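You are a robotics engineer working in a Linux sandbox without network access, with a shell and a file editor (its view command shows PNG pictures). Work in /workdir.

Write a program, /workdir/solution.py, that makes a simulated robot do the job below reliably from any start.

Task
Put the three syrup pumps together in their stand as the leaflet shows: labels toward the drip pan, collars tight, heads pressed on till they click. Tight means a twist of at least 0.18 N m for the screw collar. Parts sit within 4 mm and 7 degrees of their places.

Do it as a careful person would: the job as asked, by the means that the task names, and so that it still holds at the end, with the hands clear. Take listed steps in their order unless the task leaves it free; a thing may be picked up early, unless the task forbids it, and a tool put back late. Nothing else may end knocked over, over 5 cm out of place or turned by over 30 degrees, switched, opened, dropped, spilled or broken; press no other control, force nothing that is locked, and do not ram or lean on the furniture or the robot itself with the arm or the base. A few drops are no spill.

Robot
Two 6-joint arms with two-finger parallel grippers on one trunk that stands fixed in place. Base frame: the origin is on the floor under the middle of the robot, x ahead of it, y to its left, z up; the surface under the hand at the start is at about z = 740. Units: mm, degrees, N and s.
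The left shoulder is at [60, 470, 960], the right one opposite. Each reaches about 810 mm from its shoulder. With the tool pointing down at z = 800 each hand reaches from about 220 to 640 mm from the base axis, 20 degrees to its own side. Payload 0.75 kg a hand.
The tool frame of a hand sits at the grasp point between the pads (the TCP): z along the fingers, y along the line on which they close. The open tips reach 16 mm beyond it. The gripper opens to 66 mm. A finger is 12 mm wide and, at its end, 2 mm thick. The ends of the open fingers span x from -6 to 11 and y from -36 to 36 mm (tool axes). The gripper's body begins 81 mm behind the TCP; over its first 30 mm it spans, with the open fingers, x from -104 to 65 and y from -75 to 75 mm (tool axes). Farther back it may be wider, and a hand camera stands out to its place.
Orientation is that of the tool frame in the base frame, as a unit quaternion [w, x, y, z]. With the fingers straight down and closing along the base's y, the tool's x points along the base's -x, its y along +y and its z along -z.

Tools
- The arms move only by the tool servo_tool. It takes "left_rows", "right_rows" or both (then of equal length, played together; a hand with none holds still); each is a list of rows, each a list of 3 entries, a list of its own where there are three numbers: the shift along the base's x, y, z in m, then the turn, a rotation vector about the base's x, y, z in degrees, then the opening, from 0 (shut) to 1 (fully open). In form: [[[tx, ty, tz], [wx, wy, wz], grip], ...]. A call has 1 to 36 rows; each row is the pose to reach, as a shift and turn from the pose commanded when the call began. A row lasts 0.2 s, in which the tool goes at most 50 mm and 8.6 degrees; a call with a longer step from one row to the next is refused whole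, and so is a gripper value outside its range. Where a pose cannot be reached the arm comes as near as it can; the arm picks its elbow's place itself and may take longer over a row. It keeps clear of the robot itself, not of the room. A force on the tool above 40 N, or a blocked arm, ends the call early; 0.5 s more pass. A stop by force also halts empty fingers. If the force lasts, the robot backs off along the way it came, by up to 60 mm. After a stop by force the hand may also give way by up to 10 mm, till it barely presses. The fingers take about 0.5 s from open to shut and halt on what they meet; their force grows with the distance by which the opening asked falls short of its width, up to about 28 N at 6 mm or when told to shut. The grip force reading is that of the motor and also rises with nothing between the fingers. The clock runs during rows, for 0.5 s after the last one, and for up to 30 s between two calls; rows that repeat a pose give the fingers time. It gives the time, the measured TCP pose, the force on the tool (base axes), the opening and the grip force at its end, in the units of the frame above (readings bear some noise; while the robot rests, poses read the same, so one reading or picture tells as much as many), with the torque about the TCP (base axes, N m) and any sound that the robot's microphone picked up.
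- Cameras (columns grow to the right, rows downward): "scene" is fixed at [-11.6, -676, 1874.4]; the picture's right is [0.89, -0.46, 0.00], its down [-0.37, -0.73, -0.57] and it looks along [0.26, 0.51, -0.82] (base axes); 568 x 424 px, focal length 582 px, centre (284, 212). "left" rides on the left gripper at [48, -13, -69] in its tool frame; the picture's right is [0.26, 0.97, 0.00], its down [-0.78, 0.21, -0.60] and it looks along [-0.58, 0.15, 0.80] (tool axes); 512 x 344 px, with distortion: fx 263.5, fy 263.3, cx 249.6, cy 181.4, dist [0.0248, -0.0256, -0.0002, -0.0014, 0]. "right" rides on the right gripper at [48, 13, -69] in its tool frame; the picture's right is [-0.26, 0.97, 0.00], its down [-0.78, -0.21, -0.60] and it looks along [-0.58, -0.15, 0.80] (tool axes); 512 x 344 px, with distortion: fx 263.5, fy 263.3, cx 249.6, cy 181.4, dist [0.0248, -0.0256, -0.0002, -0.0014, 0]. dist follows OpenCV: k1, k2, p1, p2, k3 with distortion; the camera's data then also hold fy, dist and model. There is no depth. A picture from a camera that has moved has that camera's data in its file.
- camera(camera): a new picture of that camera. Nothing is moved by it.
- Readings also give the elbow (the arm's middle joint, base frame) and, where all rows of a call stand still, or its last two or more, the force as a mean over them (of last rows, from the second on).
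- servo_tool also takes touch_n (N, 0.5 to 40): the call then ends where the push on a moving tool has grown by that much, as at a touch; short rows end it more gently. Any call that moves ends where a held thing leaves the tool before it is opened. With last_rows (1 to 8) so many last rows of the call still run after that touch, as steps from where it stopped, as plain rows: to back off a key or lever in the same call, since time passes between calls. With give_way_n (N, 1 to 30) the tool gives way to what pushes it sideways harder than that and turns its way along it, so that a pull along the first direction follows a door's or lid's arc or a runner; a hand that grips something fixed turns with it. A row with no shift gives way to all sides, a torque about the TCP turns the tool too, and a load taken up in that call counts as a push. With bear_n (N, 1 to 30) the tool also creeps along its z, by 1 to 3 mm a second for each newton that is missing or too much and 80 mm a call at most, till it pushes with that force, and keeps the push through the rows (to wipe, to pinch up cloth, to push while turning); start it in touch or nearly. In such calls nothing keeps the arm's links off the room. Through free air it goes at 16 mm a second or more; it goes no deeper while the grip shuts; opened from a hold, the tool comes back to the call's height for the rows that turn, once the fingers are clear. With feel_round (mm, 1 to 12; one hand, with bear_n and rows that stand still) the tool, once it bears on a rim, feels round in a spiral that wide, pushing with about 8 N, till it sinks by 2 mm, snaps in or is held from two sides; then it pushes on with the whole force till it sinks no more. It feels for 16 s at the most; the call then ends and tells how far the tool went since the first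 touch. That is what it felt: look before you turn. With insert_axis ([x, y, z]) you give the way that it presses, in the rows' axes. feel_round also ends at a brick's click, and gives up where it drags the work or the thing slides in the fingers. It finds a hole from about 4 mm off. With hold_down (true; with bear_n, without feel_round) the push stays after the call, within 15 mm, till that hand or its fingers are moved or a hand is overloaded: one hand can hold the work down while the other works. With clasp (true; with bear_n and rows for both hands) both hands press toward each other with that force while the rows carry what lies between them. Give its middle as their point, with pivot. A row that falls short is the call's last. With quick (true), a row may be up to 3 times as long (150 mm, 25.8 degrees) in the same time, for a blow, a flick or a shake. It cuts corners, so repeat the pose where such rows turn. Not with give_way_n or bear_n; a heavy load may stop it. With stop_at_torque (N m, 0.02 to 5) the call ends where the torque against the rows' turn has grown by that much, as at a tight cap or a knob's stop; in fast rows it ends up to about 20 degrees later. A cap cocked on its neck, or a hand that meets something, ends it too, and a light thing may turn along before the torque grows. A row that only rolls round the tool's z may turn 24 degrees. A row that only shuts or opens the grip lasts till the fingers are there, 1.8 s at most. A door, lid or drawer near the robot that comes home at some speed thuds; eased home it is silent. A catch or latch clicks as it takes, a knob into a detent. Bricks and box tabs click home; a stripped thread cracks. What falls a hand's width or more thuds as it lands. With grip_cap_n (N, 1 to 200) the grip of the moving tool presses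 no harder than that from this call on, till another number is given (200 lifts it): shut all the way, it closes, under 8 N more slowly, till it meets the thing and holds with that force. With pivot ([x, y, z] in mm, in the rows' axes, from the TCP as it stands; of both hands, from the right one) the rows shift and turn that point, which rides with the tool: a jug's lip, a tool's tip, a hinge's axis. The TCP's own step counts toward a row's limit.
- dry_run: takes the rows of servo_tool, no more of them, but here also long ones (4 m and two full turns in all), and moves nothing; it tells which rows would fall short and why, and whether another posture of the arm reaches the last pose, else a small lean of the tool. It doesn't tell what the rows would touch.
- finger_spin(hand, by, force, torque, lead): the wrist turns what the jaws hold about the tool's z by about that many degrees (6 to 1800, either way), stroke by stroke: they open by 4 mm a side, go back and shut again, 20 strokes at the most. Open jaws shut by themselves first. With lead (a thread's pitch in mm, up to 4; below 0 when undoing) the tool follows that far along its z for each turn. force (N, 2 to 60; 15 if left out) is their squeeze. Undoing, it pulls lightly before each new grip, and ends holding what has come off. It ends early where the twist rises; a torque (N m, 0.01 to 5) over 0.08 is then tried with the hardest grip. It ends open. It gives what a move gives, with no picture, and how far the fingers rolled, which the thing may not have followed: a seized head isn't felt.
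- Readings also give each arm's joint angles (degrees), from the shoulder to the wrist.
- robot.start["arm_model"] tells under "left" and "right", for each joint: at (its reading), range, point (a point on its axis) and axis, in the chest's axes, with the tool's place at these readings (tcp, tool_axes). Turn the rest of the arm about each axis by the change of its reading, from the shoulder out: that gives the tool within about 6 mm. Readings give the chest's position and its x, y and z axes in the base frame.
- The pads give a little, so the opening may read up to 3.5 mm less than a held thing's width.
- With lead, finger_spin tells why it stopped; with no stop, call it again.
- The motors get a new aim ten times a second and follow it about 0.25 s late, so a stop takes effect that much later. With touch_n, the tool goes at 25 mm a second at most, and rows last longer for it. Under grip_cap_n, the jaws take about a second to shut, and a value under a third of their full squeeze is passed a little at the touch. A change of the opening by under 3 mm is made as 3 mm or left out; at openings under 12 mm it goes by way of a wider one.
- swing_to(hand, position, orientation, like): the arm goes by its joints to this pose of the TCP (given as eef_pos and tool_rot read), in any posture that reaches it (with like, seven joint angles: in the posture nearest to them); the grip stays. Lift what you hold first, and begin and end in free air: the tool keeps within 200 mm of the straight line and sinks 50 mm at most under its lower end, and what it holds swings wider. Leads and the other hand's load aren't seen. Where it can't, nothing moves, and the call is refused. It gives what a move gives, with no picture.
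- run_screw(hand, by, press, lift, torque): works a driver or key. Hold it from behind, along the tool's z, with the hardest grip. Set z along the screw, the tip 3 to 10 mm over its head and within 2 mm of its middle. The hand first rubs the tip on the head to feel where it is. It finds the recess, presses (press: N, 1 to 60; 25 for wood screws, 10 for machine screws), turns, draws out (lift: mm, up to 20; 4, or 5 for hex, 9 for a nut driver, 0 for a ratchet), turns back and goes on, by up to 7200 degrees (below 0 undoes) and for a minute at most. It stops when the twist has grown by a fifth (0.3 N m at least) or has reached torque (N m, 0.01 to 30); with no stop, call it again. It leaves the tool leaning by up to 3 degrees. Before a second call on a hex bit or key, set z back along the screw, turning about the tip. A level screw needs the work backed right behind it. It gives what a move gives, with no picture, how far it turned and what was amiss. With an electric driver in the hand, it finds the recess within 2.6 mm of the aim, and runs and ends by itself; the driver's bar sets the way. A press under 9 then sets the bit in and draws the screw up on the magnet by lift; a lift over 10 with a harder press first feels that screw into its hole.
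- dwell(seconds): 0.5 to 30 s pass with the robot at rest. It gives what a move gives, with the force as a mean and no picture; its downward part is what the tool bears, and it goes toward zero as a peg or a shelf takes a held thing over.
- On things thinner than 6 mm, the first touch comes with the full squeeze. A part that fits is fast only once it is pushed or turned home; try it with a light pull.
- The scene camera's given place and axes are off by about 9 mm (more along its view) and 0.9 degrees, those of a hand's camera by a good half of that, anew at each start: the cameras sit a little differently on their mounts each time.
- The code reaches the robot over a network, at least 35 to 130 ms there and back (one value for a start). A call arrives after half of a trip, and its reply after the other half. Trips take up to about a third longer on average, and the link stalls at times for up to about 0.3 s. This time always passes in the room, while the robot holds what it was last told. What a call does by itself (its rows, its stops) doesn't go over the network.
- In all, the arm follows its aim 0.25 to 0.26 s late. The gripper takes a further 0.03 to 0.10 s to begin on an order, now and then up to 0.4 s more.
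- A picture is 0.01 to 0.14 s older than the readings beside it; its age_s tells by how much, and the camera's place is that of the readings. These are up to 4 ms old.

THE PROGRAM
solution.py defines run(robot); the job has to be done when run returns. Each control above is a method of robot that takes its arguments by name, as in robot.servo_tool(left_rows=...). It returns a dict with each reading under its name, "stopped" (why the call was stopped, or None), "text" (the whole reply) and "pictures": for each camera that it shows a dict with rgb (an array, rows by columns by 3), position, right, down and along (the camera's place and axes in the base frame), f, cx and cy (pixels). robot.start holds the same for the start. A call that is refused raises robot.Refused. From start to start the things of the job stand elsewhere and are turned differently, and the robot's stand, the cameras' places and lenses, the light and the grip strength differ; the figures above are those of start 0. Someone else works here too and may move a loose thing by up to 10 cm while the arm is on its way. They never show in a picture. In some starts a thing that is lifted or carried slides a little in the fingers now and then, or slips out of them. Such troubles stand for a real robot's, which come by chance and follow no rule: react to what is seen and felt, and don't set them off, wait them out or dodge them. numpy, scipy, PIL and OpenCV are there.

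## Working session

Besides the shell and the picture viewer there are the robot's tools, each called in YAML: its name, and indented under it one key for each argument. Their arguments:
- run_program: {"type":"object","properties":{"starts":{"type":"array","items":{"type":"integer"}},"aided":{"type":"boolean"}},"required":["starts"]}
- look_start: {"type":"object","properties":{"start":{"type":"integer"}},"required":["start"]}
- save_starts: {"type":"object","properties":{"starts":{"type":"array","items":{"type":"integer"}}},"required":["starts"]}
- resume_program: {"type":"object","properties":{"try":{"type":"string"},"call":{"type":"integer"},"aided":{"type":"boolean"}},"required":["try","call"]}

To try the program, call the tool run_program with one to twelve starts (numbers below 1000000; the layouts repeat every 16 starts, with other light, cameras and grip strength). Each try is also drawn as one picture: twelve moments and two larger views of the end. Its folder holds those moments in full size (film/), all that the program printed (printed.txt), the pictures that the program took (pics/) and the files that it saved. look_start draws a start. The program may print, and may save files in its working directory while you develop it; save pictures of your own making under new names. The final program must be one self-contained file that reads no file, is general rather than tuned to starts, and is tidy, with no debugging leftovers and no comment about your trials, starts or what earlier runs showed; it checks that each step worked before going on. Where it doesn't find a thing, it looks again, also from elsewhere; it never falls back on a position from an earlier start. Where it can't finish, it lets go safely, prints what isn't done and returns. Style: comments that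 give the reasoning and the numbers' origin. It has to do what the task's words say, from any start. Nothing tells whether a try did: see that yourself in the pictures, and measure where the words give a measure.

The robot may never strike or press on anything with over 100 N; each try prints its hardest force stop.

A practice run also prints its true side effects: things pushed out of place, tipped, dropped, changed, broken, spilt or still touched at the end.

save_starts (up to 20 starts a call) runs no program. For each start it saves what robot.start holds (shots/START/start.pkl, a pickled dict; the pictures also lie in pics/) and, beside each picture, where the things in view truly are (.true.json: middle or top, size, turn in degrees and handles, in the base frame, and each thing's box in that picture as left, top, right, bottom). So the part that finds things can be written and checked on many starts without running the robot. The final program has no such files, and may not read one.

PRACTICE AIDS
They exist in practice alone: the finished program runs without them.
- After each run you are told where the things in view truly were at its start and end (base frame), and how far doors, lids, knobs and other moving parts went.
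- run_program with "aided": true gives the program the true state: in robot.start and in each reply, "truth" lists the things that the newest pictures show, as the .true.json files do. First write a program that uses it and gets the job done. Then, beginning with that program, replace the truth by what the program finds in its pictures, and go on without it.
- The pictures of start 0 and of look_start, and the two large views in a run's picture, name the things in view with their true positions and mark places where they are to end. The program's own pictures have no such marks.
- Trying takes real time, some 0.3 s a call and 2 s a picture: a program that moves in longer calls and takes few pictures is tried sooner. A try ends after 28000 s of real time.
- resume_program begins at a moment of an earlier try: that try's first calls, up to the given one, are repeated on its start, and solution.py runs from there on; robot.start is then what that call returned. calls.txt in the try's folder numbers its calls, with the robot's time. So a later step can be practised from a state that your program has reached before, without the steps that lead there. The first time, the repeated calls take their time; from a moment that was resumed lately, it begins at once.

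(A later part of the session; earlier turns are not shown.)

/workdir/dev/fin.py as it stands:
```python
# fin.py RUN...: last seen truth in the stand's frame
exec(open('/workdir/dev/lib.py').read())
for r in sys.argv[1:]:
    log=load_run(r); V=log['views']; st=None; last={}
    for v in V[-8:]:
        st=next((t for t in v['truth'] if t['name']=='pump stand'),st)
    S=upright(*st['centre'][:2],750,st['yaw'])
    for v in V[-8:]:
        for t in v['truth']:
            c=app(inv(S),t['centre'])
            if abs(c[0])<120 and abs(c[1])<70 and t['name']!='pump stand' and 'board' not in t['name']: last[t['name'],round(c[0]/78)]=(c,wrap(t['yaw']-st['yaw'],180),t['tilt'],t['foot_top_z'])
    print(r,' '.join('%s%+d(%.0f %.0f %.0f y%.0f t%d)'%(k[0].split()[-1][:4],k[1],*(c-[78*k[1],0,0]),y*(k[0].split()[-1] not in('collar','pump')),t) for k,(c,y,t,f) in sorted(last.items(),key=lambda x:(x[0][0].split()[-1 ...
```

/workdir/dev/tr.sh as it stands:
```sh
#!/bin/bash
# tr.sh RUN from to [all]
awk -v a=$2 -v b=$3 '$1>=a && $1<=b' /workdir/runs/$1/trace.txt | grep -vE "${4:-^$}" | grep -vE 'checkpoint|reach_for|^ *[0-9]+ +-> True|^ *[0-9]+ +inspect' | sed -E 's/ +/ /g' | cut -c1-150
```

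run_program:
  starts: [64,65,66,67,52,53,54,57,59,63,78,45]
  aided: true

```text
start 64: the program ran to its end; ended at 1505 s after 678 calls; force stops 0; side effects: none; picture: runs/033_start64/film.png
truly, at the start (base frame, mm): pump stand middle [418.0, 74.0, 767.0], turned 177.0 degrees; honey bottle middle [303.0, 328.0, 795.0], turned 117.0 degrees; pump middle [520.0, -146.0, 812.0], turned -90.0 degrees; mustard bottle middle [324.0, 237.0, 795.0], turned -4.0 degrees; pump middle [520.0, -196.0, 812.0], turned -90.0 degrees; molasses bottle middle [346.0, 461.0, 795.0], turned -111.0 degrees; pump middle [520.0, -246.0, 812.0], turned -90.0 degrees; drip pan middle [427.0, 339.0, 760.0], turned -90.0 degrees; drip grate middle [561.0, 383.0, 764.0], turned -132.0 degrees; screw collar middle [449.0, -142.0, 759.0], turned -172.0 degrees; pump head middle [361.0, -35.0, 761.0], turned -84.0 degrees; screw collar middle [509.0, -312.0, 759.0], turned -90.0 degrees; pump head middle [524.0, -58.0, 761.0], turned 49.0 degrees; screw collar middle [393.0, -231.0, 759.0], turned 144.0 degrees; pump head middle [298.0, -360.0, 752.0], turned 2.0 degrees; maple work board middle [429.0, 69.0, 745.0], turned -90.0 degrees
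truly, at the end (base frame, mm): pump stand middle [364.0, 107.0, 767.0], turned 177.0 degrees; honey bottle middle [440.0, 72.0, 803.0], turned 176.0 degrees; pump middle [285.0, 81.0, 826.0], turned -66.0 degrees; mustard bottle middle [362.0, 77.0, 803.0], turned 175.0 degrees; molasses bottle middle [284.0, 81.0, 803.0], turned 176.0 degrees; drip pan middle [366.0, 143.0, 768.0], turned -4.0 degrees; drip grate middle [367.0, 142.0, 776.0], turned 176.0 degrees; screw collar middle [284.0, 81.0, 844.0], turned -115.0 degrees; pump head middle [286.0, 101.0, 880.0], turned 176.0 degrees; screw collar middle [440.0, 72.0, 844.0], turned -180.0 degrees; pump head middle [364.0, 95.0, 881.0], turned 177.0 degrees; screw collar middle [362.0, 77.0, 844.0], turned 86.0 degrees; pump head middle [442.0, 92.0, 879.0], turned 176.0 degrees; napkin middle [636.0, -498.0, 759.0], its own corners [[619.0, -576.0, 741.0], [557.0, -478.0, 741.0], [728.0, -401.0, 741.0], [760.0, -579.0, 741.0]], 32% lying open; pump drainer middle [519.0, -196.0, 792.0], turned -90.0 degrees
384 twist 0.09 [0.   0.06 0.23 0.32]
471 twist 0.09 [0.   0.14 0.3  0.4 ]
563 twist 0.08 [0.   0.03 0.31 0.31]
678 done
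calls 678 pics 143 cpu 179 t 1505.0

start 65: the program ran to its end; ended at 1753 s after 849 calls; force stops 0; side effects: none; picture: runs/033_start65/film.png
truly, at the start (base frame, mm): pump stand middle [462.0, 74.0, 767.0], turned -179.0 degrees; honey bottle middle [300.0, 285.0, 795.0], turned -124.0 degrees; pump middle [520.0, -195.0, 812.0], turned -90.0 degrees; mustard bottle middle [340.0, 205.0, 795.0], turned -90.0 degrees; pump middle [520.0, -245.0, 812.0], turned -90.0 degrees; molasses bottle middle [319.0, 372.0, 795.0], turned 57.0 degrees; pump middle [520.0, -295.0, 812.0], turned -90.0 degrees; drip pan middle [418.0, 318.0, 760.0], turned -100.0 degrees; drip grate middle [515.0, 290.0, 764.0], turned -90.0 degrees; screw collar middle [425.0, -170.0, 759.0], turned -90.0 degrees; pump head middle [507.0, -87.0, 761.0], turned -131.0 degrees; screw collar middle [425.0, -245.0, 759.0], turned -90.0 degrees; pump head middle [414.0, -77.0, 761.0], turned 124.0 degrees; screw collar middle [418.0, -340.0, 759.0], turned -12.0 degrees; pump head middle [505.0, -382.0, 752.0], turned -119.0 degrees; pump drainer middle [520.0, -245.0, 792.0], turned -90.0 degrees
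truly, at the end (base frame, mm): pump stand middle [364.0, 92.0, 767.0], turned -179.0 degrees; honey bottle middle [443.0, 64.0, 803.0], turned -179.0 degrees; pump middle [444.0, 63.0, 826.0], turned -92.0 degrees; mustard bottle middle [365.0, 62.0, 803.0], turned -180.0 degrees; pump middle [365.0, 62.0, 826.0], turned -61.0 degrees; molasses bottle middle [287.0, 60.0, 803.0], turned -179.0 degrees; drip pan middle [364.0, 129.0, 768.0], turned 1.0 degrees; drip grate middle [364.0, 129.0, 776.0], turned -178.0 degrees; screw collar middle [443.0, 64.0, 844.0], turned 26.0 degrees; pump head middle [365.0, 82.0, 880.0], turned -180.0 degrees; screw collar middle [365.0, 62.0, 844.0], turned -1.0 degrees; pump head middle [443.0, 83.0, 880.0], turned -179.0 degrees; screw collar middle [287.0, 60.0, 844.0], turned 69.0 degrees; pump head middle [286.0, 80.0, 881.0], turned -179.0 degrees; pump drainer middle [517.0, -245.0, 792.0], turned -90.0 degrees; napkin middle [636.0, -548.0, 759.0], its own corners [[619.0, -626.0, 741.0], [558.0, -528.0, 741.0], [728.0, -451.0, 741.0], [760.0, -629.0, 741.0]], 32% lying open
275 trying again: the grate does not go in
527 twist 0.08 [0.   0.06 0.16 0.22 0.19 0.25 0.12 0.29 0.34]
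632 twist 0.07 [0.   0.17 0.31 0.37]
731 twist 0.05 [0.   0.04 0.18 0.18 0.21 0.24 0.24 0.29]
849 done
calls 849 pics 183 cpu 203 t 1752.6

start 66: the program ran to its end; ended at 1963 s after 880 calls; force stops 0; side effects: none; picture: runs/033_start66/film.png
truly, at the start (base frame, mm): pump stand middle [452.0, 103.0, 767.0], turned 16.0 degrees; honey bottle middle [369.0, 394.0, 795.0], turned 28.0 degrees; pump middle [570.0, -95.0, 812.0], turned -90.0 degrees; mustard bottle middle [339.0, 311.0, 795.0], turned -2.0 degrees; pump middle [570.0, -145.0, 812.0], turned -90.0 degrees; molasses bottle middle [344.0, 507.0, 795.0], turned -35.0 degrees; pump middle [570.0, -195.0, 812.0], turned -90.0 degrees; drip pan middle [480.0, 390.0, 760.0], turned -90.0 degrees; drip grate middle [615.0, 448.0, 764.0], turned 60.0 degrees; screw collar middle [496.0, -150.0, 759.0], turned -160.0 degrees; pump head middle [605.0, -28.0, 761.0], turned -86.0 degrees; screw collar middle [433.0, -142.0, 759.0], turned -55.0 degrees; pump head middle [355.0, -133.0, 761.0], turned 92.0 degrees; screw collar middle [426.0, -207.0, 759.0], turned -33.0 degrees; pump head middle [418.0, -286.0, 752.0], turned 118.0 degrees; maple work board middle [480.0, 120.0, 745.0], turned -90.0 degrees
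truly, at the end (base frame, mm): pump stand middle [391.0, 40.0, 767.0], turned 89.0 degrees; honey bottle middle [361.0, -38.0, 803.0], turned 89.0 degrees; pump middle [362.0, 117.0, 826.0], turned -94.0 degrees; mustard bottle middle [361.0, 40.0, 803.0], turned 89.0 degrees; pump middle [362.0, 40.0, 826.0], turned -84.0 degrees; molasses bottle middle [361.0, 118.0, 803.0], turned 90.0 degrees; pump middle [362.0, -39.0, 826.0], turned -59.0 degrees; drip pan middle [427.0, 39.0, 768.0], turned -91.0 degrees; drip grate middle [428.0, 37.0, 776.0], turned -91.0 degrees; screw collar middle [361.0, 40.0, 844.0], turned -117.0 degrees; pump head middle [381.0, -39.0, 881.0], turned 89.0 degrees; screw collar middle [361.0, 118.0, 844.0], turned -17.0 degrees; pump head middle [382.0, 116.0, 880.0], turned 87.0 degrees; screw collar middle [361.0, -38.0, 844.0], turned -29.0 degrees; pump head middle [382.0, 40.0, 880.0], turned 89.0 degrees
280 trying again: the grate does not go in
498 twist 0.07 [0.   0.16 0.3  0.34]
588 twist 0.08 [0.   0.12 0.28 0.36]
685 twist 0.1 [0.   0.12 0.26 0.27]
723 trying again: the head seems out of reach
763 trying again: the head seems out of reach
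804 trying again: the rack is in the way of the head
880 done
calls 880 pics 188 cpu 247 t 1962.9

start 67: the program ran to its end; ended at 1586 s after 772 calls; force stops 0; side effects: none; picture: runs/033_start67/film.png
truly, at the start (base frame, mm): pump stand middle [455.0, 26.0, 767.0], turned 174.0 degrees; honey bottle middle [540.0, 169.0, 795.0], turned -159.0 degrees; pump middle [513.0, -202.0, 812.0], turned -90.0 degrees; mustard bottle middle [351.0, 182.0, 795.0], turned 77.0 degrees; pump middle [513.0, -252.0, 812.0], turned -90.0 degrees; molasses bottle middle [354.0, 270.0, 795.0], turned 164.0 degrees; pump middle [512.0, -302.0, 812.0], turned -90.0 degrees; drip pan middle [425.0, 284.0, 760.0], turned -90.0 degrees; drip grate middle [560.0, 340.0, 764.0], turned 24.0 degrees; screw collar middle [445.0, -211.0, 759.0], turned 178.0 degrees; pump head middle [499.0, -95.0, 761.0], turned -71.0 degrees; screw collar middle [400.0, -270.0, 759.0], turned -123.0 degrees; pump head middle [416.0, -137.0, 761.0], turned -23.0 degrees; screw collar middle [370.0, -364.0, 759.0], turned -41.0 degrees; pump head middle [305.0, -383.0, 764.0], turned -172.0 degrees; maple work board middle [424.0, 14.0, 745.0], turned -90.0 degrees
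truly, at the end (base frame, mm): pump stand middle [330.0, -19.0, 767.0], turned -100.0 degrees; honey bottle middle [374.0, 52.0, 803.0], turned -100.0 degrees; pump middle [373.0, 53.0, 826.0], turned -71.0 degrees; mustard bottle middle [360.0, -24.0, 803.0], turned -100.0 degrees; pump middle [360.0, -24.0, 826.0], turned -67.0 degrees; molasses bottle middle [347.0, -101.0, 803.0], turned -101.0 degrees; pump middle [347.0, -101.0, 826.0], turned -62.0 degrees; drip pan middle [295.0, -13.0, 768.0], turned -100.0 degrees; drip grate middle [295.0, -13.0, 776.0], turned -99.0 degrees; screw collar middle [374.0, 52.0, 844.0], turned -120.0 degrees; pump head middle [353.0, 56.0, 880.0], turned -100.0 degrees; screw collar middle [360.0, -24.0, 844.0], turned -124.0 degrees; pump head middle [341.0, -21.0, 880.0], turned -100.0 degrees; screw collar middle [347.0, -101.0, 844.0], turned 1.0 degrees; pump head middle [327.0, -98.0, 881.0], turned -100.0 degrees; pump drainer middle [511.0, -252.0, 792.0], turned -90.0 degrees
74 trying again: the molasses is not where it was
134 trying again: stopped in row 19 (left hand): the held thing left the tool; the commanded pose is now the measured one
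450 twist 0.06 [0.   0.2  0.28 0.3 ]
545 twist 0.1 [0.   0.03 0.2  0.24 0.28]
674 twist 0.05 [0.   0.12 0.21 0.24 0.22 0.27 0.29]
772 done
calls 772 pics 158 cpu 193 t 1585.8

start 52: the program ran to its end; ended at 1927 s after 913 calls; force stops 0; side effects: none; picture: runs/033_start52/film.png
truly, at the start (base frame, mm): pump stand middle [486.0, 82.0, 767.0], turned -73.0 degrees; honey bottle middle [421.0, 330.0, 795.0], turned -124.0 degrees; pump middle [611.0, -146.0, 812.0], turned -90.0 degrees; mustard bottle middle [434.0, 256.0, 795.0], turned -90.0 degrees; pump middle [611.0, -196.0, 812.0], turned -90.0 degrees; molasses bottle middle [382.0, 423.0, 795.0], turned 162.0 degrees; pump middle [611.0, -246.0, 812.0], turned -90.0 degrees; drip pan middle [525.0, 340.0, 760.0], turned -90.0 degrees; drip grate middle [642.0, 295.0, 764.0], turned 80.0 degrees; screw collar middle [494.0, -130.0, 759.0], turned -47.0 degrees; pump head middle [404.0, -112.0, 761.0], turned 50.0 degrees; screw collar middle [524.0, -256.0, 759.0], turned -178.0 degrees; pump head middle [421.0, -194.0, 761.0], turned -90.0 degrees; screw collar middle [494.0, -313.0, 759.0], turned 33.0 degrees; pump head middle [489.0, -373.0, 751.0], turned -78.0 degrees; pump drainer middle [611.0, -196.0, 792.0], turned -90.0 degrees
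truly, at the end (base frame, mm): pump stand middle [423.0, 47.0, 767.0], turned 89.0 degrees; honey bottle middle [392.0, -30.0, 803.0], turned 89.0 degrees; pump middle [395.0, 125.0, 826.0], turned -50.0 degrees; mustard bottle middle [393.0, 48.0, 803.0], turned 89.0 degrees; pump middle [394.0, 47.0, 826.0], turned -62.0 degrees; molasses bottle middle [396.0, 126.0, 803.0], turned 89.0 degrees; pump middle [392.0, -30.0, 826.0], turned -62.0 degrees; drip pan middle [459.0, 45.0, 768.0], turned -91.0 degrees; drip grate middle [459.0, 43.0, 776.0], turned -91.0 degrees; screw collar middle [396.0, 126.0, 844.0], turned 27.0 degrees; pump head middle [415.0, 126.0, 880.0], turned 91.0 degrees; screw collar middle [393.0, 48.0, 844.0], turned -118.0 degrees; pump head middle [412.0, -31.0, 880.0], turned 89.0 degrees; screw collar middle [392.0, -30.0, 844.0], turned 53.0 degrees; pump head middle [413.0, 47.0, 880.0], turned 89.0 degrees
527 twist 0.06 [0.   0.06 0.19 0.27 0.28]
616 twist 0.05 [0.   0.02 0.31 0.34]
731 twist 0.05 [0.   0.19 0.29 0.3 ]
813 trying again: the head does not click
913 done
calls 913 pics 187 cpu 198 t 1927.3

start 53: the program ran to its end; ended at 1629 s after 723 calls; force stops 0; side effects: none; picture: runs/033_start53/film.png
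truly, at the start (base frame, mm): pump stand middle [512.0, 21.0, 767.0], turned -44.0 degrees; honey bottle middle [357.0, 282.0, 795.0], turned -94.0 degrees; pump middle [570.0, -195.0, 812.0], turned -90.0 degrees; mustard bottle middle [390.0, 205.0, 795.0], turned -90.0 degrees; pump middle [570.0, -245.0, 812.0], turned -90.0 degrees; molasses bottle middle [358.0, 365.0, 795.0], turned 107.0 degrees; pump middle [570.0, -295.0, 812.0], turned -90.0 degrees; drip pan middle [510.0, 265.0, 760.0], turned 86.0 degrees; drip grate middle [605.0, 326.0, 764.0], turned -74.0 degrees; screw collar middle [475.0, -170.0, 759.0], turned -90.0 degrees; pump head middle [391.0, -148.0, 761.0], turned 102.0 degrees; screw collar middle [494.0, -270.0, 759.0], turned 2.0 degrees; pump head middle [403.0, -240.0, 761.0], turned 126.0 degrees; screw collar middle [519.0, -364.0, 759.0], turned 78.0 degrees; pump head middle [328.0, -345.0, 761.0], turned -66.0 degrees; pump drainer middle [570.0, -245.0, 792.0], turned -90.0 degrees
truly, at the end (base frame, mm): pump stand middle [379.0, 20.0, 767.0], turned 88.0 degrees; honey bottle middle [347.0, -57.0, 803.0], turned 87.0 degrees; pump middle [353.0, 99.0, 826.0], turned -65.0 degrees; mustard bottle middle [350.0, 21.0, 803.0], turned 88.0 degrees; pump middle [351.0, 21.0, 826.0], turned -63.0 degrees; molasses bottle middle [352.0, 99.0, 803.0], turned 88.0 degrees; pump middle [347.0, -57.0, 826.0], turned -63.0 degrees; drip pan middle [415.0, 19.0, 768.0], turned 88.0 degrees; drip grate middle [416.0, 19.0, 776.0], turned -92.0 degrees; screw collar middle [352.0, 99.0, 844.0], turned -104.0 degrees; pump head middle [373.0, 99.0, 880.0], turned 90.0 degrees; screw collar middle [350.0, 21.0, 844.0], turned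 30.0 degrees; pump head middle [370.0, 20.0, 881.0], turned 88.0 degrees; screw collar middle [347.0, -57.0, 844.0], turned 110.0 degrees; pump head middle [367.0, -58.0, 880.0], turned 88.0 degrees; pump drainer middle [567.0, -245.0, 792.0], turned -90.0 degrees
408 twist 0.07 [0.   0.02 0.22 0.31]
500 twist 0.06 [0.   0.13 0.24 0.27]
591 twist 0.08 [0.   0.02 0.26 0.31]
723 done
calls 723 pics 157 cpu 190 t 1628.6

start 54: the program ran to its end; ended at 1571 s after 729 calls; force stops 0; side effects: none; picture: runs/033_start54/film.png
truly, at the start (base frame, mm): pump stand middle [380.0, 70.0, 767.0], turned -90.0 degrees; honey bottle middle [340.0, 452.0, 795.0], turned -11.0 degrees; pump middle [520.0, -145.0, 812.0], turned -90.0 degrees; mustard bottle middle [302.0, 335.0, 795.0], turned -13.0 degrees; pump middle [520.0, -195.0, 812.0], turned -90.0 degrees; molasses bottle middle [575.0, 383.0, 795.0], turned 83.0 degrees; pump middle [520.0, -245.0, 812.0], turned -90.0 degrees; drip pan middle [423.0, 397.0, 760.0], turned 98.0 degrees; drip grate middle [515.0, 340.0, 764.0], turned -90.0 degrees; screw collar middle [436.0, -161.0, 759.0], turned -109.0 degrees; pump head middle [501.0, -47.0, 761.0], turned 144.0 degrees; screw collar middle [415.0, -241.0, 759.0], turned 93.0 degrees; pump head middle [350.0, -110.0, 761.0], turned 99.0 degrees; screw collar middle [436.0, -301.0, 759.0], turned -72.0 degrees; pump head middle [300.0, -280.0, 761.0], turned 111.0 degrees; pump drainer middle [520.0, -195.0, 792.0], turned -90.0 degrees
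truly, at the end (base frame, mm): pump stand middle [337.0, 46.0, 767.0], turned -90.0 degrees; honey bottle middle [368.0, 123.0, 803.0], turned -90.0 degrees; pump middle [368.0, 123.0, 826.0], turned -90.0 degrees; mustard bottle middle [368.0, 45.0, 803.0], turned -91.0 degrees; pump middle [368.0, 46.0, 826.0], turned -65.0 degrees; molasses bottle middle [367.0, -32.0, 803.0], turned -90.0 degrees; pump middle [367.0, -33.0, 826.0], turned -62.0 degrees; drip pan middle [301.0, 45.0, 768.0], turned 90.0 degrees; drip grate middle [302.0, 45.0, 776.0], turned -90.0 degrees; screw collar middle [368.0, 123.0, 844.0], turned 12.0 degrees; pump head middle [348.0, 122.0, 880.0], turned -89.0 degrees; screw collar middle [368.0, 45.0, 844.0], turned 52.0 degrees; pump head middle [347.0, -33.0, 880.0], turned -90.0 degrees; screw collar middle [367.0, -32.0, 844.0], turned -58.0 degrees; pump head middle [349.0, 46.0, 881.0], turned -90.0 degrees; napkin middle [636.0, -498.0, 759.0], its own corners [[619.0, -576.0, 741.0], [557.0, -478.0, 741.0], [727.0, -401.0, 741.0], [760.0, -579.0, 741.0]], 32% lying open
383 twist 0.05 [0.   0.17 0.26 0.29]
480 twist 0.06 [0.   0.02 0.24 0.31]
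574 twist 0.09 [0.   0.12 0.23 0.21 0.24 0.29]
647 trying again: the fingers did not close on the head
729 done
calls 729 pics 155 cpu 189 t 1571.3

start 57: the program ran to its end; ended at 1530 s after 742 calls; force stops 0; side effects: none; picture: runs/033_start57/film.png
truly, at the start (base frame, mm): pump stand middle [518.0, -31.0, 767.0], turned -166.0 degrees; honey bottle middle [390.0, 290.0, 795.0], turned -90.0 degrees; pump middle [570.0, -195.0, 812.0], turned -90.0 degrees; mustard bottle middle [358.0, 212.0, 795.0], turned -24.0 degrees; pump middle [570.0, -245.0, 812.0], turned -90.0 degrees; molasses bottle middle [337.0, 369.0, 795.0], turned -67.0 degrees; pump middle [570.0, -295.0, 812.0], turned -90.0 degrees; drip pan middle [480.0, 290.0, 760.0], turned -90.0 degrees; drip grate middle [596.0, 266.0, 764.0], turned 104.0 degrees; screw collar middle [457.0, -310.0, 759.0], turned 155.0 degrees; pump head middle [379.0, -187.0, 761.0], turned -113.0 degrees; screw collar middle [447.0, -190.0, 759.0], turned -93.0 degrees; pump head middle [324.0, -15.0, 761.0], turned -114.0 degrees; screw collar middle [420.0, -248.0, 759.0], turned -77.0 degrees; pump head middle [383.0, -389.0, 761.0], turned 24.0 degrees; maple work board middle [480.0, 20.0, 745.0], turned -90.0 degrees
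truly, at the end (base frame, mm): pump stand middle [389.0, 28.0, 767.0], turned 105.0 degrees; honey bottle middle [380.0, -55.0, 803.0], turned 104.0 degrees; pump middle [341.0, 97.0, 826.0], turned -80.0 degrees; mustard bottle middle [360.0, 20.0, 803.0], turned 105.0 degrees; pump middle [361.0, 21.0, 826.0], turned -43.0 degrees; molasses bottle middle [340.0, 96.0, 803.0], turned 105.0 degrees; pump middle [380.0, -55.0, 826.0], turned -51.0 degrees; drip pan middle [424.0, 38.0, 768.0], turned -75.0 degrees; drip grate middle [423.0, 38.0, 776.0], turned 105.0 degrees; screw collar middle [380.0, -55.0, 844.0], turned 165.0 degrees; pump head middle [360.0, 102.0, 881.0], turned 106.0 degrees; screw collar middle [340.0, 96.0, 844.0], turned -70.0 degrees; pump head middle [380.0, 26.0, 880.0], turned 106.0 degrees; screw collar middle [360.0, 20.0, 844.0], turned -107.0 degrees; pump head middle [399.0, -50.0, 880.0], turned 105.0 degrees; pump drainer middle [570.0, -245.0, 792.0], turned -90.0 degrees
411 twist 0.07 [0.   0.1  0.19 0.23 0.22 0.27 0.31]
508 twist 0.07 [0.   0.13 0.26 0.24]
602 twist 0.08 [0.   0.09 0.34]
676 trying again: the head seems out of reach
688 trying again: the head is out of reach
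742 done
calls 742 pics 152 cpu 198 t 1530.3

start 59: the program ran to its end; ended at 1827 s after 813 calls; force stops 0; side effects: none; picture: runs/033_start59/film.png
truly, at the start (base frame, mm): pump stand middle [495.0, 58.0, 767.0], turned -75.0 degrees; honey bottle middle [439.0, 335.0, 795.0], turned -91.0 degrees; pump middle [611.0, -153.0, 812.0], turned -91.0 degrees; mustard bottle middle [424.0, 242.0, 795.0], turned -163.0 degrees; pump middle [610.0, -203.0, 812.0], turned -91.0 degrees; molasses bottle middle [381.0, 430.0, 795.0], turned -46.0 degrees; pump middle [609.0, -253.0, 812.0], turned -91.0 degrees; drip pan middle [529.0, 334.0, 760.0], turned -91.0 degrees; drip grate middle [623.0, 304.0, 764.0], turned -73.0 degrees; screw collar middle [516.0, -126.0, 759.0], turned -91.0 degrees; pump head middle [426.0, -140.0, 761.0], turned 117.0 degrees; screw collar middle [515.0, -201.0, 759.0], turned -91.0 degrees; pump head middle [420.0, -200.0, 761.0], turned -91.0 degrees; screw collar middle [538.0, -300.0, 759.0], turned -123.0 degrees; pump head middle [366.0, -306.0, 761.0], turned -84.0 degrees; pump drainer middle [610.0, -203.0, 792.0], turned -91.0 degrees
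truly, at the end (base frame, mm): pump stand middle [418.0, 45.0, 767.0], turned 86.0 degrees; honey bottle middle [383.0, -31.0, 803.0], turned 86.0 degrees; mustard bottle middle [389.0, 47.0, 803.0], turned 86.0 degrees; molasses bottle middle [393.0, 124.0, 803.0], turned 86.0 degrees; pump middle [383.0, -31.0, 826.0], turned -66.0 degrees; drip pan middle [454.0, 43.0, 768.0], turned -94.0 degrees; drip grate middle [453.0, 42.0, 776.0], turned -94.0 degrees; screw collar middle [393.0, 124.0, 844.0], turned -19.0 degrees; pump head middle [412.0, 124.0, 880.0], turned 87.0 degrees; screw collar middle [389.0, 47.0, 844.0], turned -33.0 degrees; pump head middle [409.0, 46.0, 881.0], turned 88.0 degrees; screw collar middle [383.0, -31.0, 844.0], turned -99.0 degrees; pump head middle [402.0, -32.0, 880.0], turned 87.0 degrees
186 trying again: the mustard is not where it was
509 twist 0.07 [0.   0.17 0.25 0.24 0.27]
597 twist 0.07 [0.   0.06 0.35]
684 twist 0.05 [0.   0.05 0.33]
813 done
calls 813 pics 175 cpu 219 t 1826.6

start 63: the program ran to its end; ended at 2072 s after 905 calls; force stops 0; side effects: none; picture: runs/033_start63/film.png
truly, at the start (base frame, mm): pump stand middle [384.0, 34.0, 767.0], turned 6.0 degrees; honey bottle middle [309.0, 351.0, 795.0], turned -77.0 degrees; pump middle [507.0, -136.0, 812.0], turned -90.0 degrees; mustard bottle middle [326.0, 225.0, 795.0], turned -28.0 degrees; pump middle [508.0, -186.0, 812.0], turned -90.0 degrees; molasses bottle middle [520.0, 446.0, 795.0], turned 86.0 degrees; pump middle [508.0, -236.0, 812.0], turned -90.0 degrees; drip pan middle [416.0, 349.0, 760.0], turned -90.0 degrees; drip grate middle [519.0, 243.0, 764.0], turned 105.0 degrees; screw collar middle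 [394.0, -123.0, 759.0], turned -131.0 degrees; pump head middle [317.0, -123.0, 761.0], turned 96.0 degrees; screw collar middle [428.0, -219.0, 759.0], turned -36.0 degrees; pump head middle [318.0, -186.0, 761.0], turned -90.0 degrees; screw collar middle [415.0, -298.0, 759.0], turned 145.0 degrees; pump head middle [622.0, -277.0, 751.0], turned 14.0 degrees; pump drainer middle [508.0, -186.0, 792.0], turned -90.0 degrees
truly, at the end (base frame, mm): pump stand middle [349.0, 37.0, 767.0], turned 7.0 degrees; honey bottle middle [268.0, 59.0, 803.0], turned 6.0 degrees; pump middle [424.0, 76.0, 826.0], turned -49.0 degrees; mustard bottle middle [345.0, 67.0, 803.0], turned 6.0 degrees; pump middle [345.0, 67.0, 826.0], turned -29.0 degrees; molasses bottle middle [423.0, 76.0, 803.0], turned 7.0 degrees; drip pan middle [352.0, 2.0, 768.0], turned 6.0 degrees; drip grate middle [353.0, 1.0, 776.0], turned 6.0 degrees; screw collar middle [345.0, 67.0, 844.0], turned -108.0 degrees; pump head middle [426.0, 56.0, 880.0], turned 6.0 degrees; screw collar middle [423.0, 76.0, 844.0], turned 90.0 degrees; pump head middle [348.0, 48.0, 880.0], turned 8.0 degrees; screw collar middle [268.0, 59.0, 844.0], turned -126.0 degrees; pump head middle [270.0, 40.0, 880.0], turned 6.0 degrees; pump drainer middle [507.0, -186.0, 792.0], turned -90.0 degrees; napkin middle [636.0, -498.0, 759.0], its own corners [[619.0, -576.0, 741.0], [557.0, -478.0, 741.0], [727.0, -401.0, 741.0], [760.0, -579.0, 741.0]], 32% lying open
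386 trying again: the collar has shifted in the fingers
394 the stand has been moved
547 twist 0.07 [0.   0.13 0.2  0.24 0.28]
673 twist 0.07 [0.   0.04 0.23 0.29]
770 twist 0.07 [0.   0.16 0.3  0.36]
905 done
calls 905 pics 196 cpu 283 t 2071.5

start 78: the program ran to its end; ended at 1770 s after 849 calls; force stops 0; side effects: none; picture: runs/033_start78/film.png
truly, at the start (base frame, mm): pump stand middle [454.0, 101.0, 767.0], turned 169.0 degrees; honey bottle middle [400.0, 305.0, 795.0], turned -91.0 degrees; pump middle [569.0, -184.0, 812.0], turned -91.0 degrees; mustard bottle middle [344.0, 232.0, 795.0], turned 179.0 degrees; pump middle [568.0, -234.0, 812.0], turned -91.0 degrees; molasses bottle middle [355.0, 387.0, 795.0], turned -56.0 degrees; pump middle [567.0, -284.0, 812.0], turned -91.0 degrees; drip pan middle [490.0, 303.0, 760.0], turned -91.0 degrees; drip grate middle [598.0, 317.0, 764.0], turned -98.0 degrees; screw collar middle [456.0, -176.0, 759.0], turned -137.0 degrees; pump head middle [395.0, -115.0, 761.0], turned 90.0 degrees; screw collar middle [447.0, -237.0, 759.0], turned -26.0 degrees; pump head middle [378.0, -230.0, 761.0], turned -91.0 degrees; screw collar middle [471.0, -307.0, 759.0], turned -91.0 degrees; pump head middle [295.0, -303.0, 749.0], turned -90.0 degrees; maple work board middle [484.0, 33.0, 745.0], turned -91.0 degrees
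truly, at the end (base frame, mm): pump stand middle [401.0, 48.0, 767.0], turned 125.0 degrees; honey bottle middle [422.0, -33.0, 803.0], turned 124.0 degrees; pump middle [332.0, 94.0, 826.0], turned -54.0 degrees; mustard bottle middle [377.0, 31.0, 803.0], turned 124.0 degrees; pump middle [377.0, 31.0, 826.0], turned -54.0 degrees; molasses bottle middle [332.0, 94.0, 803.0], turned 125.0 degrees; pump middle [422.0, -34.0, 826.0], turned -57.0 degrees; drip pan middle [430.0, 69.0, 768.0], turned -55.0 degrees; drip grate middle [429.0, 68.0, 776.0], turned -55.0 degrees; screw collar middle [332.0, 94.0, 844.0], turned -168.0 degrees; pump head middle [348.0, 106.0, 880.0], turned 125.0 degrees; screw collar middle [377.0, 31.0, 844.0], turned -15.0 degrees; pump head middle [393.0, 42.0, 880.0], turned 125.0 degrees; screw collar middle [422.0, -33.0, 844.0], turned -67.0 degrees; pump head middle [438.0, -22.0, 881.0], turned 126.0 degrees; pump drainer middle [567.0, -234.0, 792.0], turned -91.0 degrees
239 trying again: the molasses does not go in
506 twist 0.05 [0.   0.17 0.29 0.29]
600 twist 0.08 [0.   0.06 0.21 0.22 0.26 0.29]
700 twist 0.07 [ 0.   -0.    0.17  0.21  0.22  0.26  0.29]
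849 done
calls 849 pics 183 cpu 231 t 1770.1

start 45: the program ran to its end; ended at 1514 s after 693 calls; force stops 0; side effects: none; picture: runs/033_start45/film.png
truly, at the start (base frame, mm): pump stand middle [475.0, 235.0, 767.0], turned 177.0 degrees; honey bottle middle [470.0, 532.0, 795.0], turned 111.0 degrees; pump middle [570.0, -45.0, 812.0], turned -90.0 degrees; mustard bottle middle [354.0, 366.0, 795.0], turned 1.0 degrees; pump middle [570.0, -95.0, 812.0], turned -90.0 degrees; molasses bottle middle [379.0, 563.0, 795.0], turned -113.0 degrees; pump middle [570.0, -145.0, 812.0], turned -90.0 degrees; drip pan middle [516.0, 357.0, 760.0], turned 5.0 degrees; drip grate middle [618.0, 483.0, 764.0], turned -173.0 degrees; screw collar middle [475.0, -20.0, 759.0], turned -90.0 degrees; pump head middle [364.0, -17.0, 761.0], turned 176.0 degrees; screw collar middle [481.0, -108.0, 759.0], turned 119.0 degrees; pump head middle [586.0, 72.0, 761.0], turned -179.0 degrees; screw collar middle [475.0, -170.0, 759.0], turned -90.0 degrees; pump head middle [528.0, -260.0, 751.0], turned -62.0 degrees; maple work board middle [480.0, 170.0, 745.0], turned -90.0 degrees
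truly, at the end (base frame, mm): pump stand middle [408.0, 153.0, 767.0], turned 178.0 degrees; honey bottle middle [484.0, 120.0, 803.0], turned 176.0 degrees; pump middle [511.0, 49.0, 760.0], turned 105.0 degrees; mustard bottle middle [407.0, 123.0, 803.0], turned 176.0 degrees; pump middle [327.0, 127.0, 826.0], turned -48.0 degrees; molasses bottle middle [328.0, 127.0, 803.0], turned 178.0 degrees; pump middle [569.0, -145.0, 812.0], turned -89.0 degrees; drip pan middle [410.0, 189.0, 768.0], turned -3.0 degrees; drip grate middle [411.0, 188.0, 776.0], turned 177.0 degrees; screw collar middle [328.0, 127.0, 844.0], turned -114.0 degrees; pump head middle [349.0, 47.0, 761.0], turned 175.0 degrees; screw collar middle [407.0, 123.0, 844.0], turned -142.0 degrees; pump head middle [329.0, 146.0, 881.0], turned 176.0 degrees; screw collar middle [484.0, 120.0, 844.0], turned 27.0 degrees; pump head middle [528.0, -260.0, 751.0], turned -62.0 degrees; maple work board middle [480.0, 170.0, 745.0], turned -90.0 degrees
, 'collar'), bottle), list, 2):
                            ~~~~~~~~~~~~^^^^^^^^^^^^^^^^^^^^^^^^^^^^^^^^^^^
  File "solution.py", line 2491, in g
    try: r=f(s,*a,**k)
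           ~^^^^^^^^^^
  File "solution.py", line 2336, in tighten
    collar.fast = self.on(bottle, 'pump').fast = True
                  ^^^^^^^^^^^^^^^^^^^^^^^^^^^^
AttributeError: 'NoneType' object has no attribute 'fast' and no __dict__ for setting new attributes

506 FAILED mustard collar
601 twist 0.05 [0.   0.19 0.18 0.23 0.22 0.25 0.27]
607 ution.py", line 2124, in persist
    if step():
       ~~~~^^
  File "solution.py", line 2305, in <lambda>
    if self.persist(lambda: self.tighten(self.on(bottle, 'collar'), bottle), list, 2):
                            ~~~~~~~~~~~~^^^^^^^^^^^^^^^^^^^^^^^^^^^^^^^^^^^
  File "solution.py", line 2491, in g
    try: r=f(s,*a,**k)
           ~^^^^^^^^^^
  File "solution.py", line 2336, in tighten
    collar.fast = self.on(bottle, 'pump').fast = True
                  ^^^^^^^^^^^^^^^^^^^^^^^^^^^^
AttributeError: 'NoneType' object has no attribute 'fast' and no __dict__ for setting new attributes

607 FAILED honey collar
622 trying again: hook: the held thing left the tool
684 on.py", line 2514, in g
    try: ok=f()
            ~^^
  File "solution.py", line 2382, in <lambda>
    steps += [(f'{b.name} head', lambda b=b: self.press_on(self.on(b, 'pump'))) for b in bottles[::-1]]
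                                             ~~~~~~~~~~~~~^^^^^^^^^^^^^^^^^^^^
  File "solution.py", line 2365, in press_on
    return self.fit('head', pump, [upright(0, 0, HEAD_ON - NECK + FLANGE, yaw_of(inv(pump.pose) @ self.stand.pose))])
                                                                                     ^^^^^^^^^
AttributeError: 'NoneType' object has no attribute 'pose'

684 FAILED mustard head
685 on.py", line 2514, in g
    try: ok=f()
            ~^^
  File "solution.py", line 2382, in <lambda>
    steps += [(f'{b.name} head', lambda b=b: self.press_on(self.on(b, 'pump'))) for b in bottles[::-1]]
                                             ~~~~~~~~~~~~~^^^^^^^^^^^^^^^^^^^^
  File "solution.py", line 2365, in press_on
    return self.fit('head', pump, [upright(0, 0, HEAD_ON - NECK + FLANGE, yaw_of(inv(pump.pose) @ self.stand.pose))])
                                                                                     ^^^^^^^^^
AttributeError: 'NoneType' object has no attribute 'pose'

685 FAILED honey head
693 done
calls 693 pics 140 cpu 217 t 1513.8
```

```bash
cd /workdir/dev; python fin.py $(cd ../runs; ls -d 033_* | grep -v 45); head -c 1500 ../runs/033_start45/printed.txt; grep -n "HOOK\|STEP" ../runs/033_start45/trace.txt
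```

```text
033_start52 bott-1(0 30 53 y0 t0) bott+0(0 30 53 y0 t0) bott+1(1 28 53 y0 t0) coll-1(0 30 94 y-0 t0) coll+0(0 30 94 y-0 t0) coll+1(1 28 94 y-0 t0) grat+0(-3 -36 26 y0 t0) head-1(-0 10 130 y0 t1) head+0(-0 10 130 y0 t1) head+1(1 9 130 y2 t0) pan+0(-1 -36 18 y0 t0) pump-1(0 30 76 y0 t0) pump+0(-1 29 76 y0 t0) pump+1(-1 29 76 y0 t0)
033_start53 bott-1(-0 29 53 y-1 t0) bott+0(-0 29 53 y0 t0) bott+1(0 30 53 y0 t0) coll-1(-0 29 94 y0 t0) coll+0(-0 29 94 y-0 t0) coll+1(0 30 94 y-0 t0) grat+0(0 -37 26 y0 t0) head-1(-0 9 130 y0 t1) head+0(-0 9 131 y0 t1) head+1(1 9 130 y2 t0) pan+0(0 -36 18 y0 t0) pump-1(-0 29 76 y0 t0) pump+0(0 28 76 y0 t0) pump+1(0 29 76 y0 t0)
033_start54 bott-1(1 31 53 y0 t0) bott+0(1 31 53 y-1 t0) bott+1(0 30 53 y0 t0) coll-1(1 31 94 y-0 t0) coll+0(1 31 94 y-0 t0) coll+1(0 30 94 y0 t0) grat+0(1 -35 26 y0 t0) head-1(2 11 130 y1 t1) head+0(0 12 131 y0 t1) head+1(1 10 130 y0 t0) pan+0(1 -36 18 y0 t0) pump-1(1 31 76 y0 t0) pump+0(0 31 76 y0 t0) pump+1(1 30 76 y0 t0)
033_start57 bott-1(0 30 53 y-1 t0) bott+0(-0 30 53 y0 t0) bott+1(0 30 53 y0 t0) coll-1(0 30 94 y0 t0) coll+0(-0 30 94 y-0 t0) coll+1(0 30 94 y0 t0) grat+0(1 -35 26 y0 t0) head-1(0 11 130 y0 t4) head+0(0 9 130 y1 t3) head+1(1 9 131 y1 t1) pan+0(1 -36 18 y0 t0) pump-1(0 30 76 y0 t0) pump+0(0 29 76 y0 t0) pump+1(1 29 76 y-0 t0)
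033_start59 bott-1(-0 30 53 y0 t0) bott+0(-0 29 53 y0 t0) bott+1(-1 30 53 y0 t0) coll-1(-0 30 94 y-0 t0) coll+0(-0 29 94 y0 t0) coll+1(-1 30 94 y0 t0) grat+0(-1 -35 26 y0 t0) head-1(0 11 130 y1 t1) head+0(0 9 131 y2 t1) head+1(0 11 130 y1 t1) pan+0(1 -36 18 y0 t0) pump-1(-0 30 76 y0 t0) pump+0(0 28 76 y0 t0) pump+1(-0 32 76 y-0 t0)
033_start63 bott-1(0 32 53 y-1 t0) bott+0(-0 30 53 y-1 t0) bott+1(0 30 53 y0 t0) coll-1(0 32 94 y0 t0) coll+0(-0 30 94 y0 t0) coll+1(0 30 94 y0 t0) grat+0(-0 -36 26 y-1 t0) head-1(-0 13 130 y-1 t1) head+0(0 11 130 y1 t0) head+1(1 9 130 y-1 t1) pan+0(-1 -35 18 y-1 t0) pump-1(0 32 76 y-0 t0) pump+0(-0 30 76 y-0 t0) pump+1(1 30 76 y-0 t0)
033_start64 bott-1(0 31 53 y-1 t0) bott+0(0 30 53 y-2 t0) bott+1(1 30 53 y-1 t0) coll-1(0 31 94 y0 t0) coll+0(0 30 94 y0 t0) coll+1(1 30 94 y0 t0) grat+0(-1 -35 26 y-1 t0) head-1(-1 11 129 y-1 t3) head+0(-1 12 131 y0 t1) head+1(-0 10 130 y-1 t1) pan+0(-0 -36 18 y-1 t0) pump-1(-1 31 76 y-0 t0) pump+0(-1 31 76 y0 t0) pump+1(-0 30 76 y-0 t0)
033_start65 bott-1(-0 29 53 y0 t0) bott+0(-0 30 53 y-1 t0) bott+1(-0 31 53 y0 t0) coll-1(-0 29 94 y0 t0) coll+0(-0 30 94 y-0 t0) coll+1(-0 31 94 y0 t0) grat+0(-1 -37 26 y1 t0) head-1(-1 10 130 y0 t1) head+0(-1 10 130 y-1 t1) head+1(0 11 131 y0 t2) pan+0(-1 -37 18 y0 t0) pump-1(-1 30 76 y0 t0) pump+0(-0 30 76 y-0 t0) pump+1(1 30 76 y-0 t0)
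033_start66 bott-1(-1 29 53 y0 t0) bott+0(-1 30 53 y0 t0) bott+1(-1 31 53 y1 t0) coll-1(-1 29 94 y0 t0) coll+0(-1 30 94 y-0 t0) coll+1(-1 31 94 y0 t0) grat+0(-2 -37 26 y0 t0) head-1(-1 9 131 y0 t2) head+0(-0 9 130 y0 t0) head+1(-2 10 130 y-2 t2) pan+0(-0 -36 18 y0 t0) pump-1(-1 28 76 y0 t0) pump+0(-1 29 76 y0 t0) pump+1(-2 30 76 y-0 t0)
033_start67 bott-1(0 31 53 y0 t0) bott+0(-0 30 53 y0 t0) bott+1(-0 31 53 y-1 t0) coll-1(0 31 94 y-0 t0) coll+0(-0 30 94 y-0 t0) coll+1(-0 31 94 y-0 t0) grat+0(0 -36 26 y1 t0) head-1(0 10 130 y0 t0) head+0(0 11 130 y0 t1) head+1(0 11 131 y0 t3) pan+0(0 -36 18 y0 t0) pump-1(-0 30 76 y0 t0) pump+0(-0 30 76 y0 t0) pump+1(-0 31 76 y0 t0)
033_start78 bott-1(-0 29 53 y-1 t0) bott+0(-0 29 53 y-1 t0) bott+1(-1 30 53 y0 t0) coll-1(-0 29 94 y-0 t0) coll+0(-0 29 94 y0 t0) coll+1(-1 30 94 y0 t0) grat+0(0 -34 26 y0 t0) head-1(-1 10 131 y1 t1) head+0(-0 10 130 y0 t0) head+1(-0 10 130 y0 t0) pan+0(1 -36 18 y0 t0) pump-1(-1 30 76 y-0 t0) pump+0(-0 29 76 y0 t0) pump+1(-1 30 76 y0 t0)
235 trying again: hook: the held thing left the tool
284 ring
    return _bring(s,thing,base,seats,n)
  File "solution.py", line 2240, in bring
    cost, arm, grip, target = self.plan(thing, goals, rise)
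                              ~~~~~~~~~^^^^^^^^^^^^^^^^^^^^
  File "solution.py", line 2491, in g
    try: r=f(s,*a,**k)
           ~^^^^^^^^^^
  File "solution.py", line 1780, in plan
    stops = self.free_poses(thing, rests + [lying] * (thing.kind == 'pump' and tilt_of(lying) < 45))
                                           ~~~~~~~~^~~~~~~~~~~~~~~~~~~~~~~~~~~~~~~~~~~~~~~~~~~~~~~~
TypeError: can't multiply sequence by non-int of type 'numpy.bool'

284 FAILED mustard pump
285 ring
    return _bring(s,thing,base,seats,n)
  File "solution.py", line 2240, in bring
    cost, arm, grip, target = self.plan(thing, goals, rise)
                              ~~~~~~~~~^^^^^^^^^^^^^^^^^^^^
  File "solution.py", line 2491, in g
    try: r=f(s,*a,**k)
           ~^^^^^^^^^^
  File "solution.py", line 1780, in plan
    stops = self.free_poses(thing, rests + [lying] * (thing.kind == 'pump' and tilt_of(lying) < 45))
                                           ~~~~~~~~^~~~~~~~~~~~~~~~~~~~~~~~~~~~~~~~~~~~~~~~~~~~~~~~
TypeError: can't multiply sequence by non-int of type 'numpy.bool'

285 FAILED honey pump
372 twist 0.05 [0.   0.05 0.23 0.28]
500 twist 0.08 [ 0.   -0.02  0.04  0.17  0.2   0.22  0.22  0.21  0.22  0.23  0.26  0.24  0.25  0.28]
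506 ution.py", line 2124, in persist
    if step():
 37:  71 STEP honey bottle t=235
65: 106 STEP mustard bottle t=301
91: 137 STEP molasses bottle t=360
118: 165 STEP pan t=411
139: 193 STEP grate t=459
162: 219 STEP molasses pump t=505
173: 232   HOOK drop pump14
206: 284 STEP mustard pump t=646
223: 285 STEP honey pump t=655
240: 285 STEP molasses collar t=655
276: 378 STEP mustard collar t=848
330: 507 STEP honey collar t=1094
382: 608 STEP molasses head t=1303
393: 619   HOOK drop head13
432: 684 STEP mustard head t=1482
445: 685 STEP honey head t=1488
464: 691 STEP honey bottle t=1503
470: 691 STEP mustard bottle t=1503
476: 691 STEP molasses bottle t=1503
480: 691 STEP pan t=1503
485: 691 STEP grate t=1503
490: 691 STEP molasses pump t=1503
494: 691 STEP molasses collar t=1503
495: 691 STEP molasses head t=1503
```

```bash
cd /workdir/dev; ./tr.sh 033_start45 219 284 | grep -v '^ *[0-9]* \(File\|return\|~\)' | head -50; echo ...; ./tr.sh 033_start45 608 684 | head -50; grep -nE "\] \* |\* \[|[A-Z]+ \* \(|fits \* " src/[0-8]*.py | grep -v "np\.\|\[:\|\[\.\.\." | cut -c1-190
```

```text
 219 see 62 l pan3:1.13 hone5:1.06 must6:1.13
 219 measure grate4 [0.94 0. ] True [ 1. -1.1 0.3 -0.2 -0.1 -0.4] firm
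 219 tie grate4 [1.46 0.31 0.23 0.42] 
 219 STEP molasses pump t=505
 219 fit pump molasses7 [12]
 219 plan pump14 -> [4.59 right 484 10]
 219 take right pump14 484
 222 see 63 r rack2:1.21 pump11:1.06 pump14:1.15 head16:1.03
 224 see 64 r rack2:1.24 pump11:1.21 pump14:1.32 head16:1.00
 232 see 65 r pump14*:1.21
 232 insert right molasses7 <0 0 14 y-59 t0>
 232 HOOK drop pump14
 234 !! ['heard: thud'] None
 235 >> trying again: hook: the held thing left the tool
 235 withdraw
 240 see 66 r rack2:0.99 pump11:1.19
 242 see 67 r coll15:1.03
 242 measure pump8 [1.09 0. ] True [ 0.5 0.6 -0.7 -0.2 -0.2 -0.9] firm
 242 seek pump14
 259 discover [pump14] [6] [[ 266.19 -184.21] [680.09 229.7 ]] [740.00 750.00]
 259 find pump 1.15<461 27 752 y120 t82> 1.14<459 27 756 y112 t81> 0.64<542 -182 759 y-169 t87> 0.64<539 -43 766 y-12 t87> 0.59<540 -26 759 y-4 t81>
 259 plan pump11 -> [4.28 right 483 10]
 259 take right pump11 483
 261 see 74 r rack2:1.23 pump8:1.16 pump11:1.15 pump14:1.36
 263 see 75 r rack2:1.24 pump8:1.22 pump11:1.28 pump14:1.28
 269 see 76 r rack2:1.19 pump8:1.04 pump11*:1.17
 269 insert right molasses7 <0 0 14 y-59 t0>
 271 see 77 r pump11*:1.17 must6:1.03
 273 see 78 r pump11*:1.19 must6:1.01 mola7:1.10
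 275 height pump11 -> 62.68
 276 height pump11 -> 3.02
 277 height pump11 -> -0.34
 277 let_go right molasses7 <0 0 14 y-59 t0>
 282 see 79 r mola7:1.06 head13:1.03
 284 see 80 r stan0:1.00 hone5:1.11 must6:1.02 mola7:0.97
 284 measure pump11 [1.01 0. ] True [-0.6 0.3 -0.8 0.1 -0.2 -1.3] firm
 284 tie pump11 [0.66 0.81 0.17 0. ] 
 284 STEP mustard pump t=646
 284 fit pump mustard6 [12]
 284 >> ring
 284 >> FAILED mustard pump
...
 608 STEP molasses head t=1303
 608 fit head pump11 [<0 0 98 y0 t0>]
 608 plan head13 -> [0.93 left 121 0]
 608 take left head13 121
 610 see 117 l head13:0.93
 612 see 118 l head13:0.96
 619 see 119 l rack2:1.21 head13*:1.03
 619 insert left pump11 <0 0 98 y0 t0>
 619 HOOK drop head13
 621 !! ['heard: thud'] None
 622 >> trying again: hook: the held thing left the tool
 622 withdraw
 628 see 120 l 
 630 see 121 l 
 630 measure stand0 [0.83 0.83 0.91] True [ 0.1 0.5 -0.1 0. -0.1 0. ] firm
 633 see 122 r rack2:1.04
 635 see 123 r pump8:1.16
 635 measure head10 [0.92 0. ] True [ 0.3 -0.6 0.1 0.1 0.1 -0.1] firm
 635 seek head13
 653 discover [head13] [6] [[ 164.21 -140.37] [536.26 231.68]] [740.00 750.00]
 653 find head 0.92<349 25 748 y175 t1> 0.87<349 24 766 y-8 t170> 0.64<337 25 761 y-169 t89> 0.61<360 22 756 y157 t88> 0.58<271 137 753 y159 t71>
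 653 plan head16 -> [6.71 left 123 0]
 653 take left head16 123
 656 see 130 l rack2:1.16 head16:0.96
 658 see 131 l rack2:1.21 pump14:1.21 head16:0.98
 665 see 132 l rack2:1.24 pump14:1.35 head16*:1.03
 665 insert left pump11 <0 0 98 y0 t0>
 667 see 133 l stan0:0.85 pan3:0.84 grat4:1.11 pump11:1.27 hone5:0.99 must6:1.04 head16*:1.01 coll9:1.16 coll12:1.13 coll15:1.07
 669 see 134 l stan0:0.87 pan3:0.55? grat4:1.11 pump11:1.33 hone5:1.00 must6:0.97 mola7:1.15 head16*:0.98 coll9:0.98 coll12:1.07 coll15:1.04
 676 height head16 -> 7.00
 676 press left pump11 <0 0 98 y0 t0>
 676 height head16 -> 7.00
 677 !! ['heard: snap'] None
 677 let_go left pump11 <0 0 98 y0 t0>
 682 see 135 l mola7:0.67 coll9:0.95
 684 see 136 l coll9:1.13
 684 measure head16 [0.84 0.87 0.85 0. ] True [ 0.2 -0. -0.3 0.1 -0. -1.1] firm
 684 tie head16 [0.18 0.29 0.13 1.09] 
 684 STEP mustard head t=1482
 684 >> on.py", line 2514, in g
 684 >> FAILED mustard head
src/40_world.py:242:        for fit in fits * (thing.kind == 'bottle'):
src/70_move.py:15:        fixed += [(EASEL, self.board.pose @ EASEL_PLACE)] * (not self.board.lost)
src/74_handle.py:82:                rests = rests + [lying] + RIGHTING * (thing.kind == 'head')
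src/74_handle.py:83:            stops = self.free_poses(thing, rests + [lying] * (thing.kind == 'pump' and tilt_of(lying) < 45))
src/74_handle.py:225:                    arm.settle(tool(gate + 3, aside), min(play, 1.2), app(thing.pose, corners + UP * (max(gates) - gate)))
src/74_handle.py:239:        corner = side * SHAPES['pan'].high * [1, 1, 0]
src/74_handle.py:253:            if side[0] * (inv(goal) @ self.world.where(arm.held))[0, 3] > -1:
src/76_stand.py:54:                                DETOUR * (arm is not nearest) * (1.5 if kind == 'pan' else .6) for arm in self.arms], 0)
src/80_job.py:164:                arm.follow([q] * 3, force=[force - 4, force - 2, force])
src/80_job.py:212:        hold = inv(collar.pose) @ bottle.pose @ frame(UP * (COLLAR_LOOSE + 15)) @ spin(1, 180)
src/80_job.py:229:        self.world.put(collar, bottle.pose @ frame(UP * (COLLAR_TIGHT + 1)), [.7, .7, 3, 1, 1, .01], base=bottle)
```

```bash
cd /workdir/dev; for s in 66 57 63 52 65 54 78 67 59; do echo "== $s"; grep -n ">>" ../runs/033_start$s/trace.txt | grep -v twist | cut -c1-140; done
```

```text
== 66
188: 280  >> trying again: the grate does not go in
435: 723  >> trying again: the head seems out of reach
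468: 763  >> trying again: the head seems out of reach
507: 804  >> trying again: the rack is in the way of the head
614: 880 >> done
== 57
410: 676  >> trying again: the head seems out of reach
424: 688  >> trying again: the head is out of reach
513: 742 >> done
== 63
274: 386  >> trying again: the collar has shifted in the fingers
286: 394  >> the stand has been moved
593: 905 >> done
== 52
469: 813  >> trying again: the head does not click
593: 913 >> done
== 65
197: 275  >> trying again: the grate does not go in
585: 849 >> done
== 54
392: 647  >> trying again: the fingers did not close on the head
511: 729 >> done
== 78
147: 239  >> trying again: the molasses does not go in
580: 849 >> done
== 67
40:  74  >> trying again: the molasses is not where it was
92: 134  >> trying again: stopped in row 19 (left hand): the held thing left the tool; the commanded pose is now the measured one
514: 772 >> done
== 59
118: 186  >> trying again: the mustard is not where it was
556: 813 >> done
```

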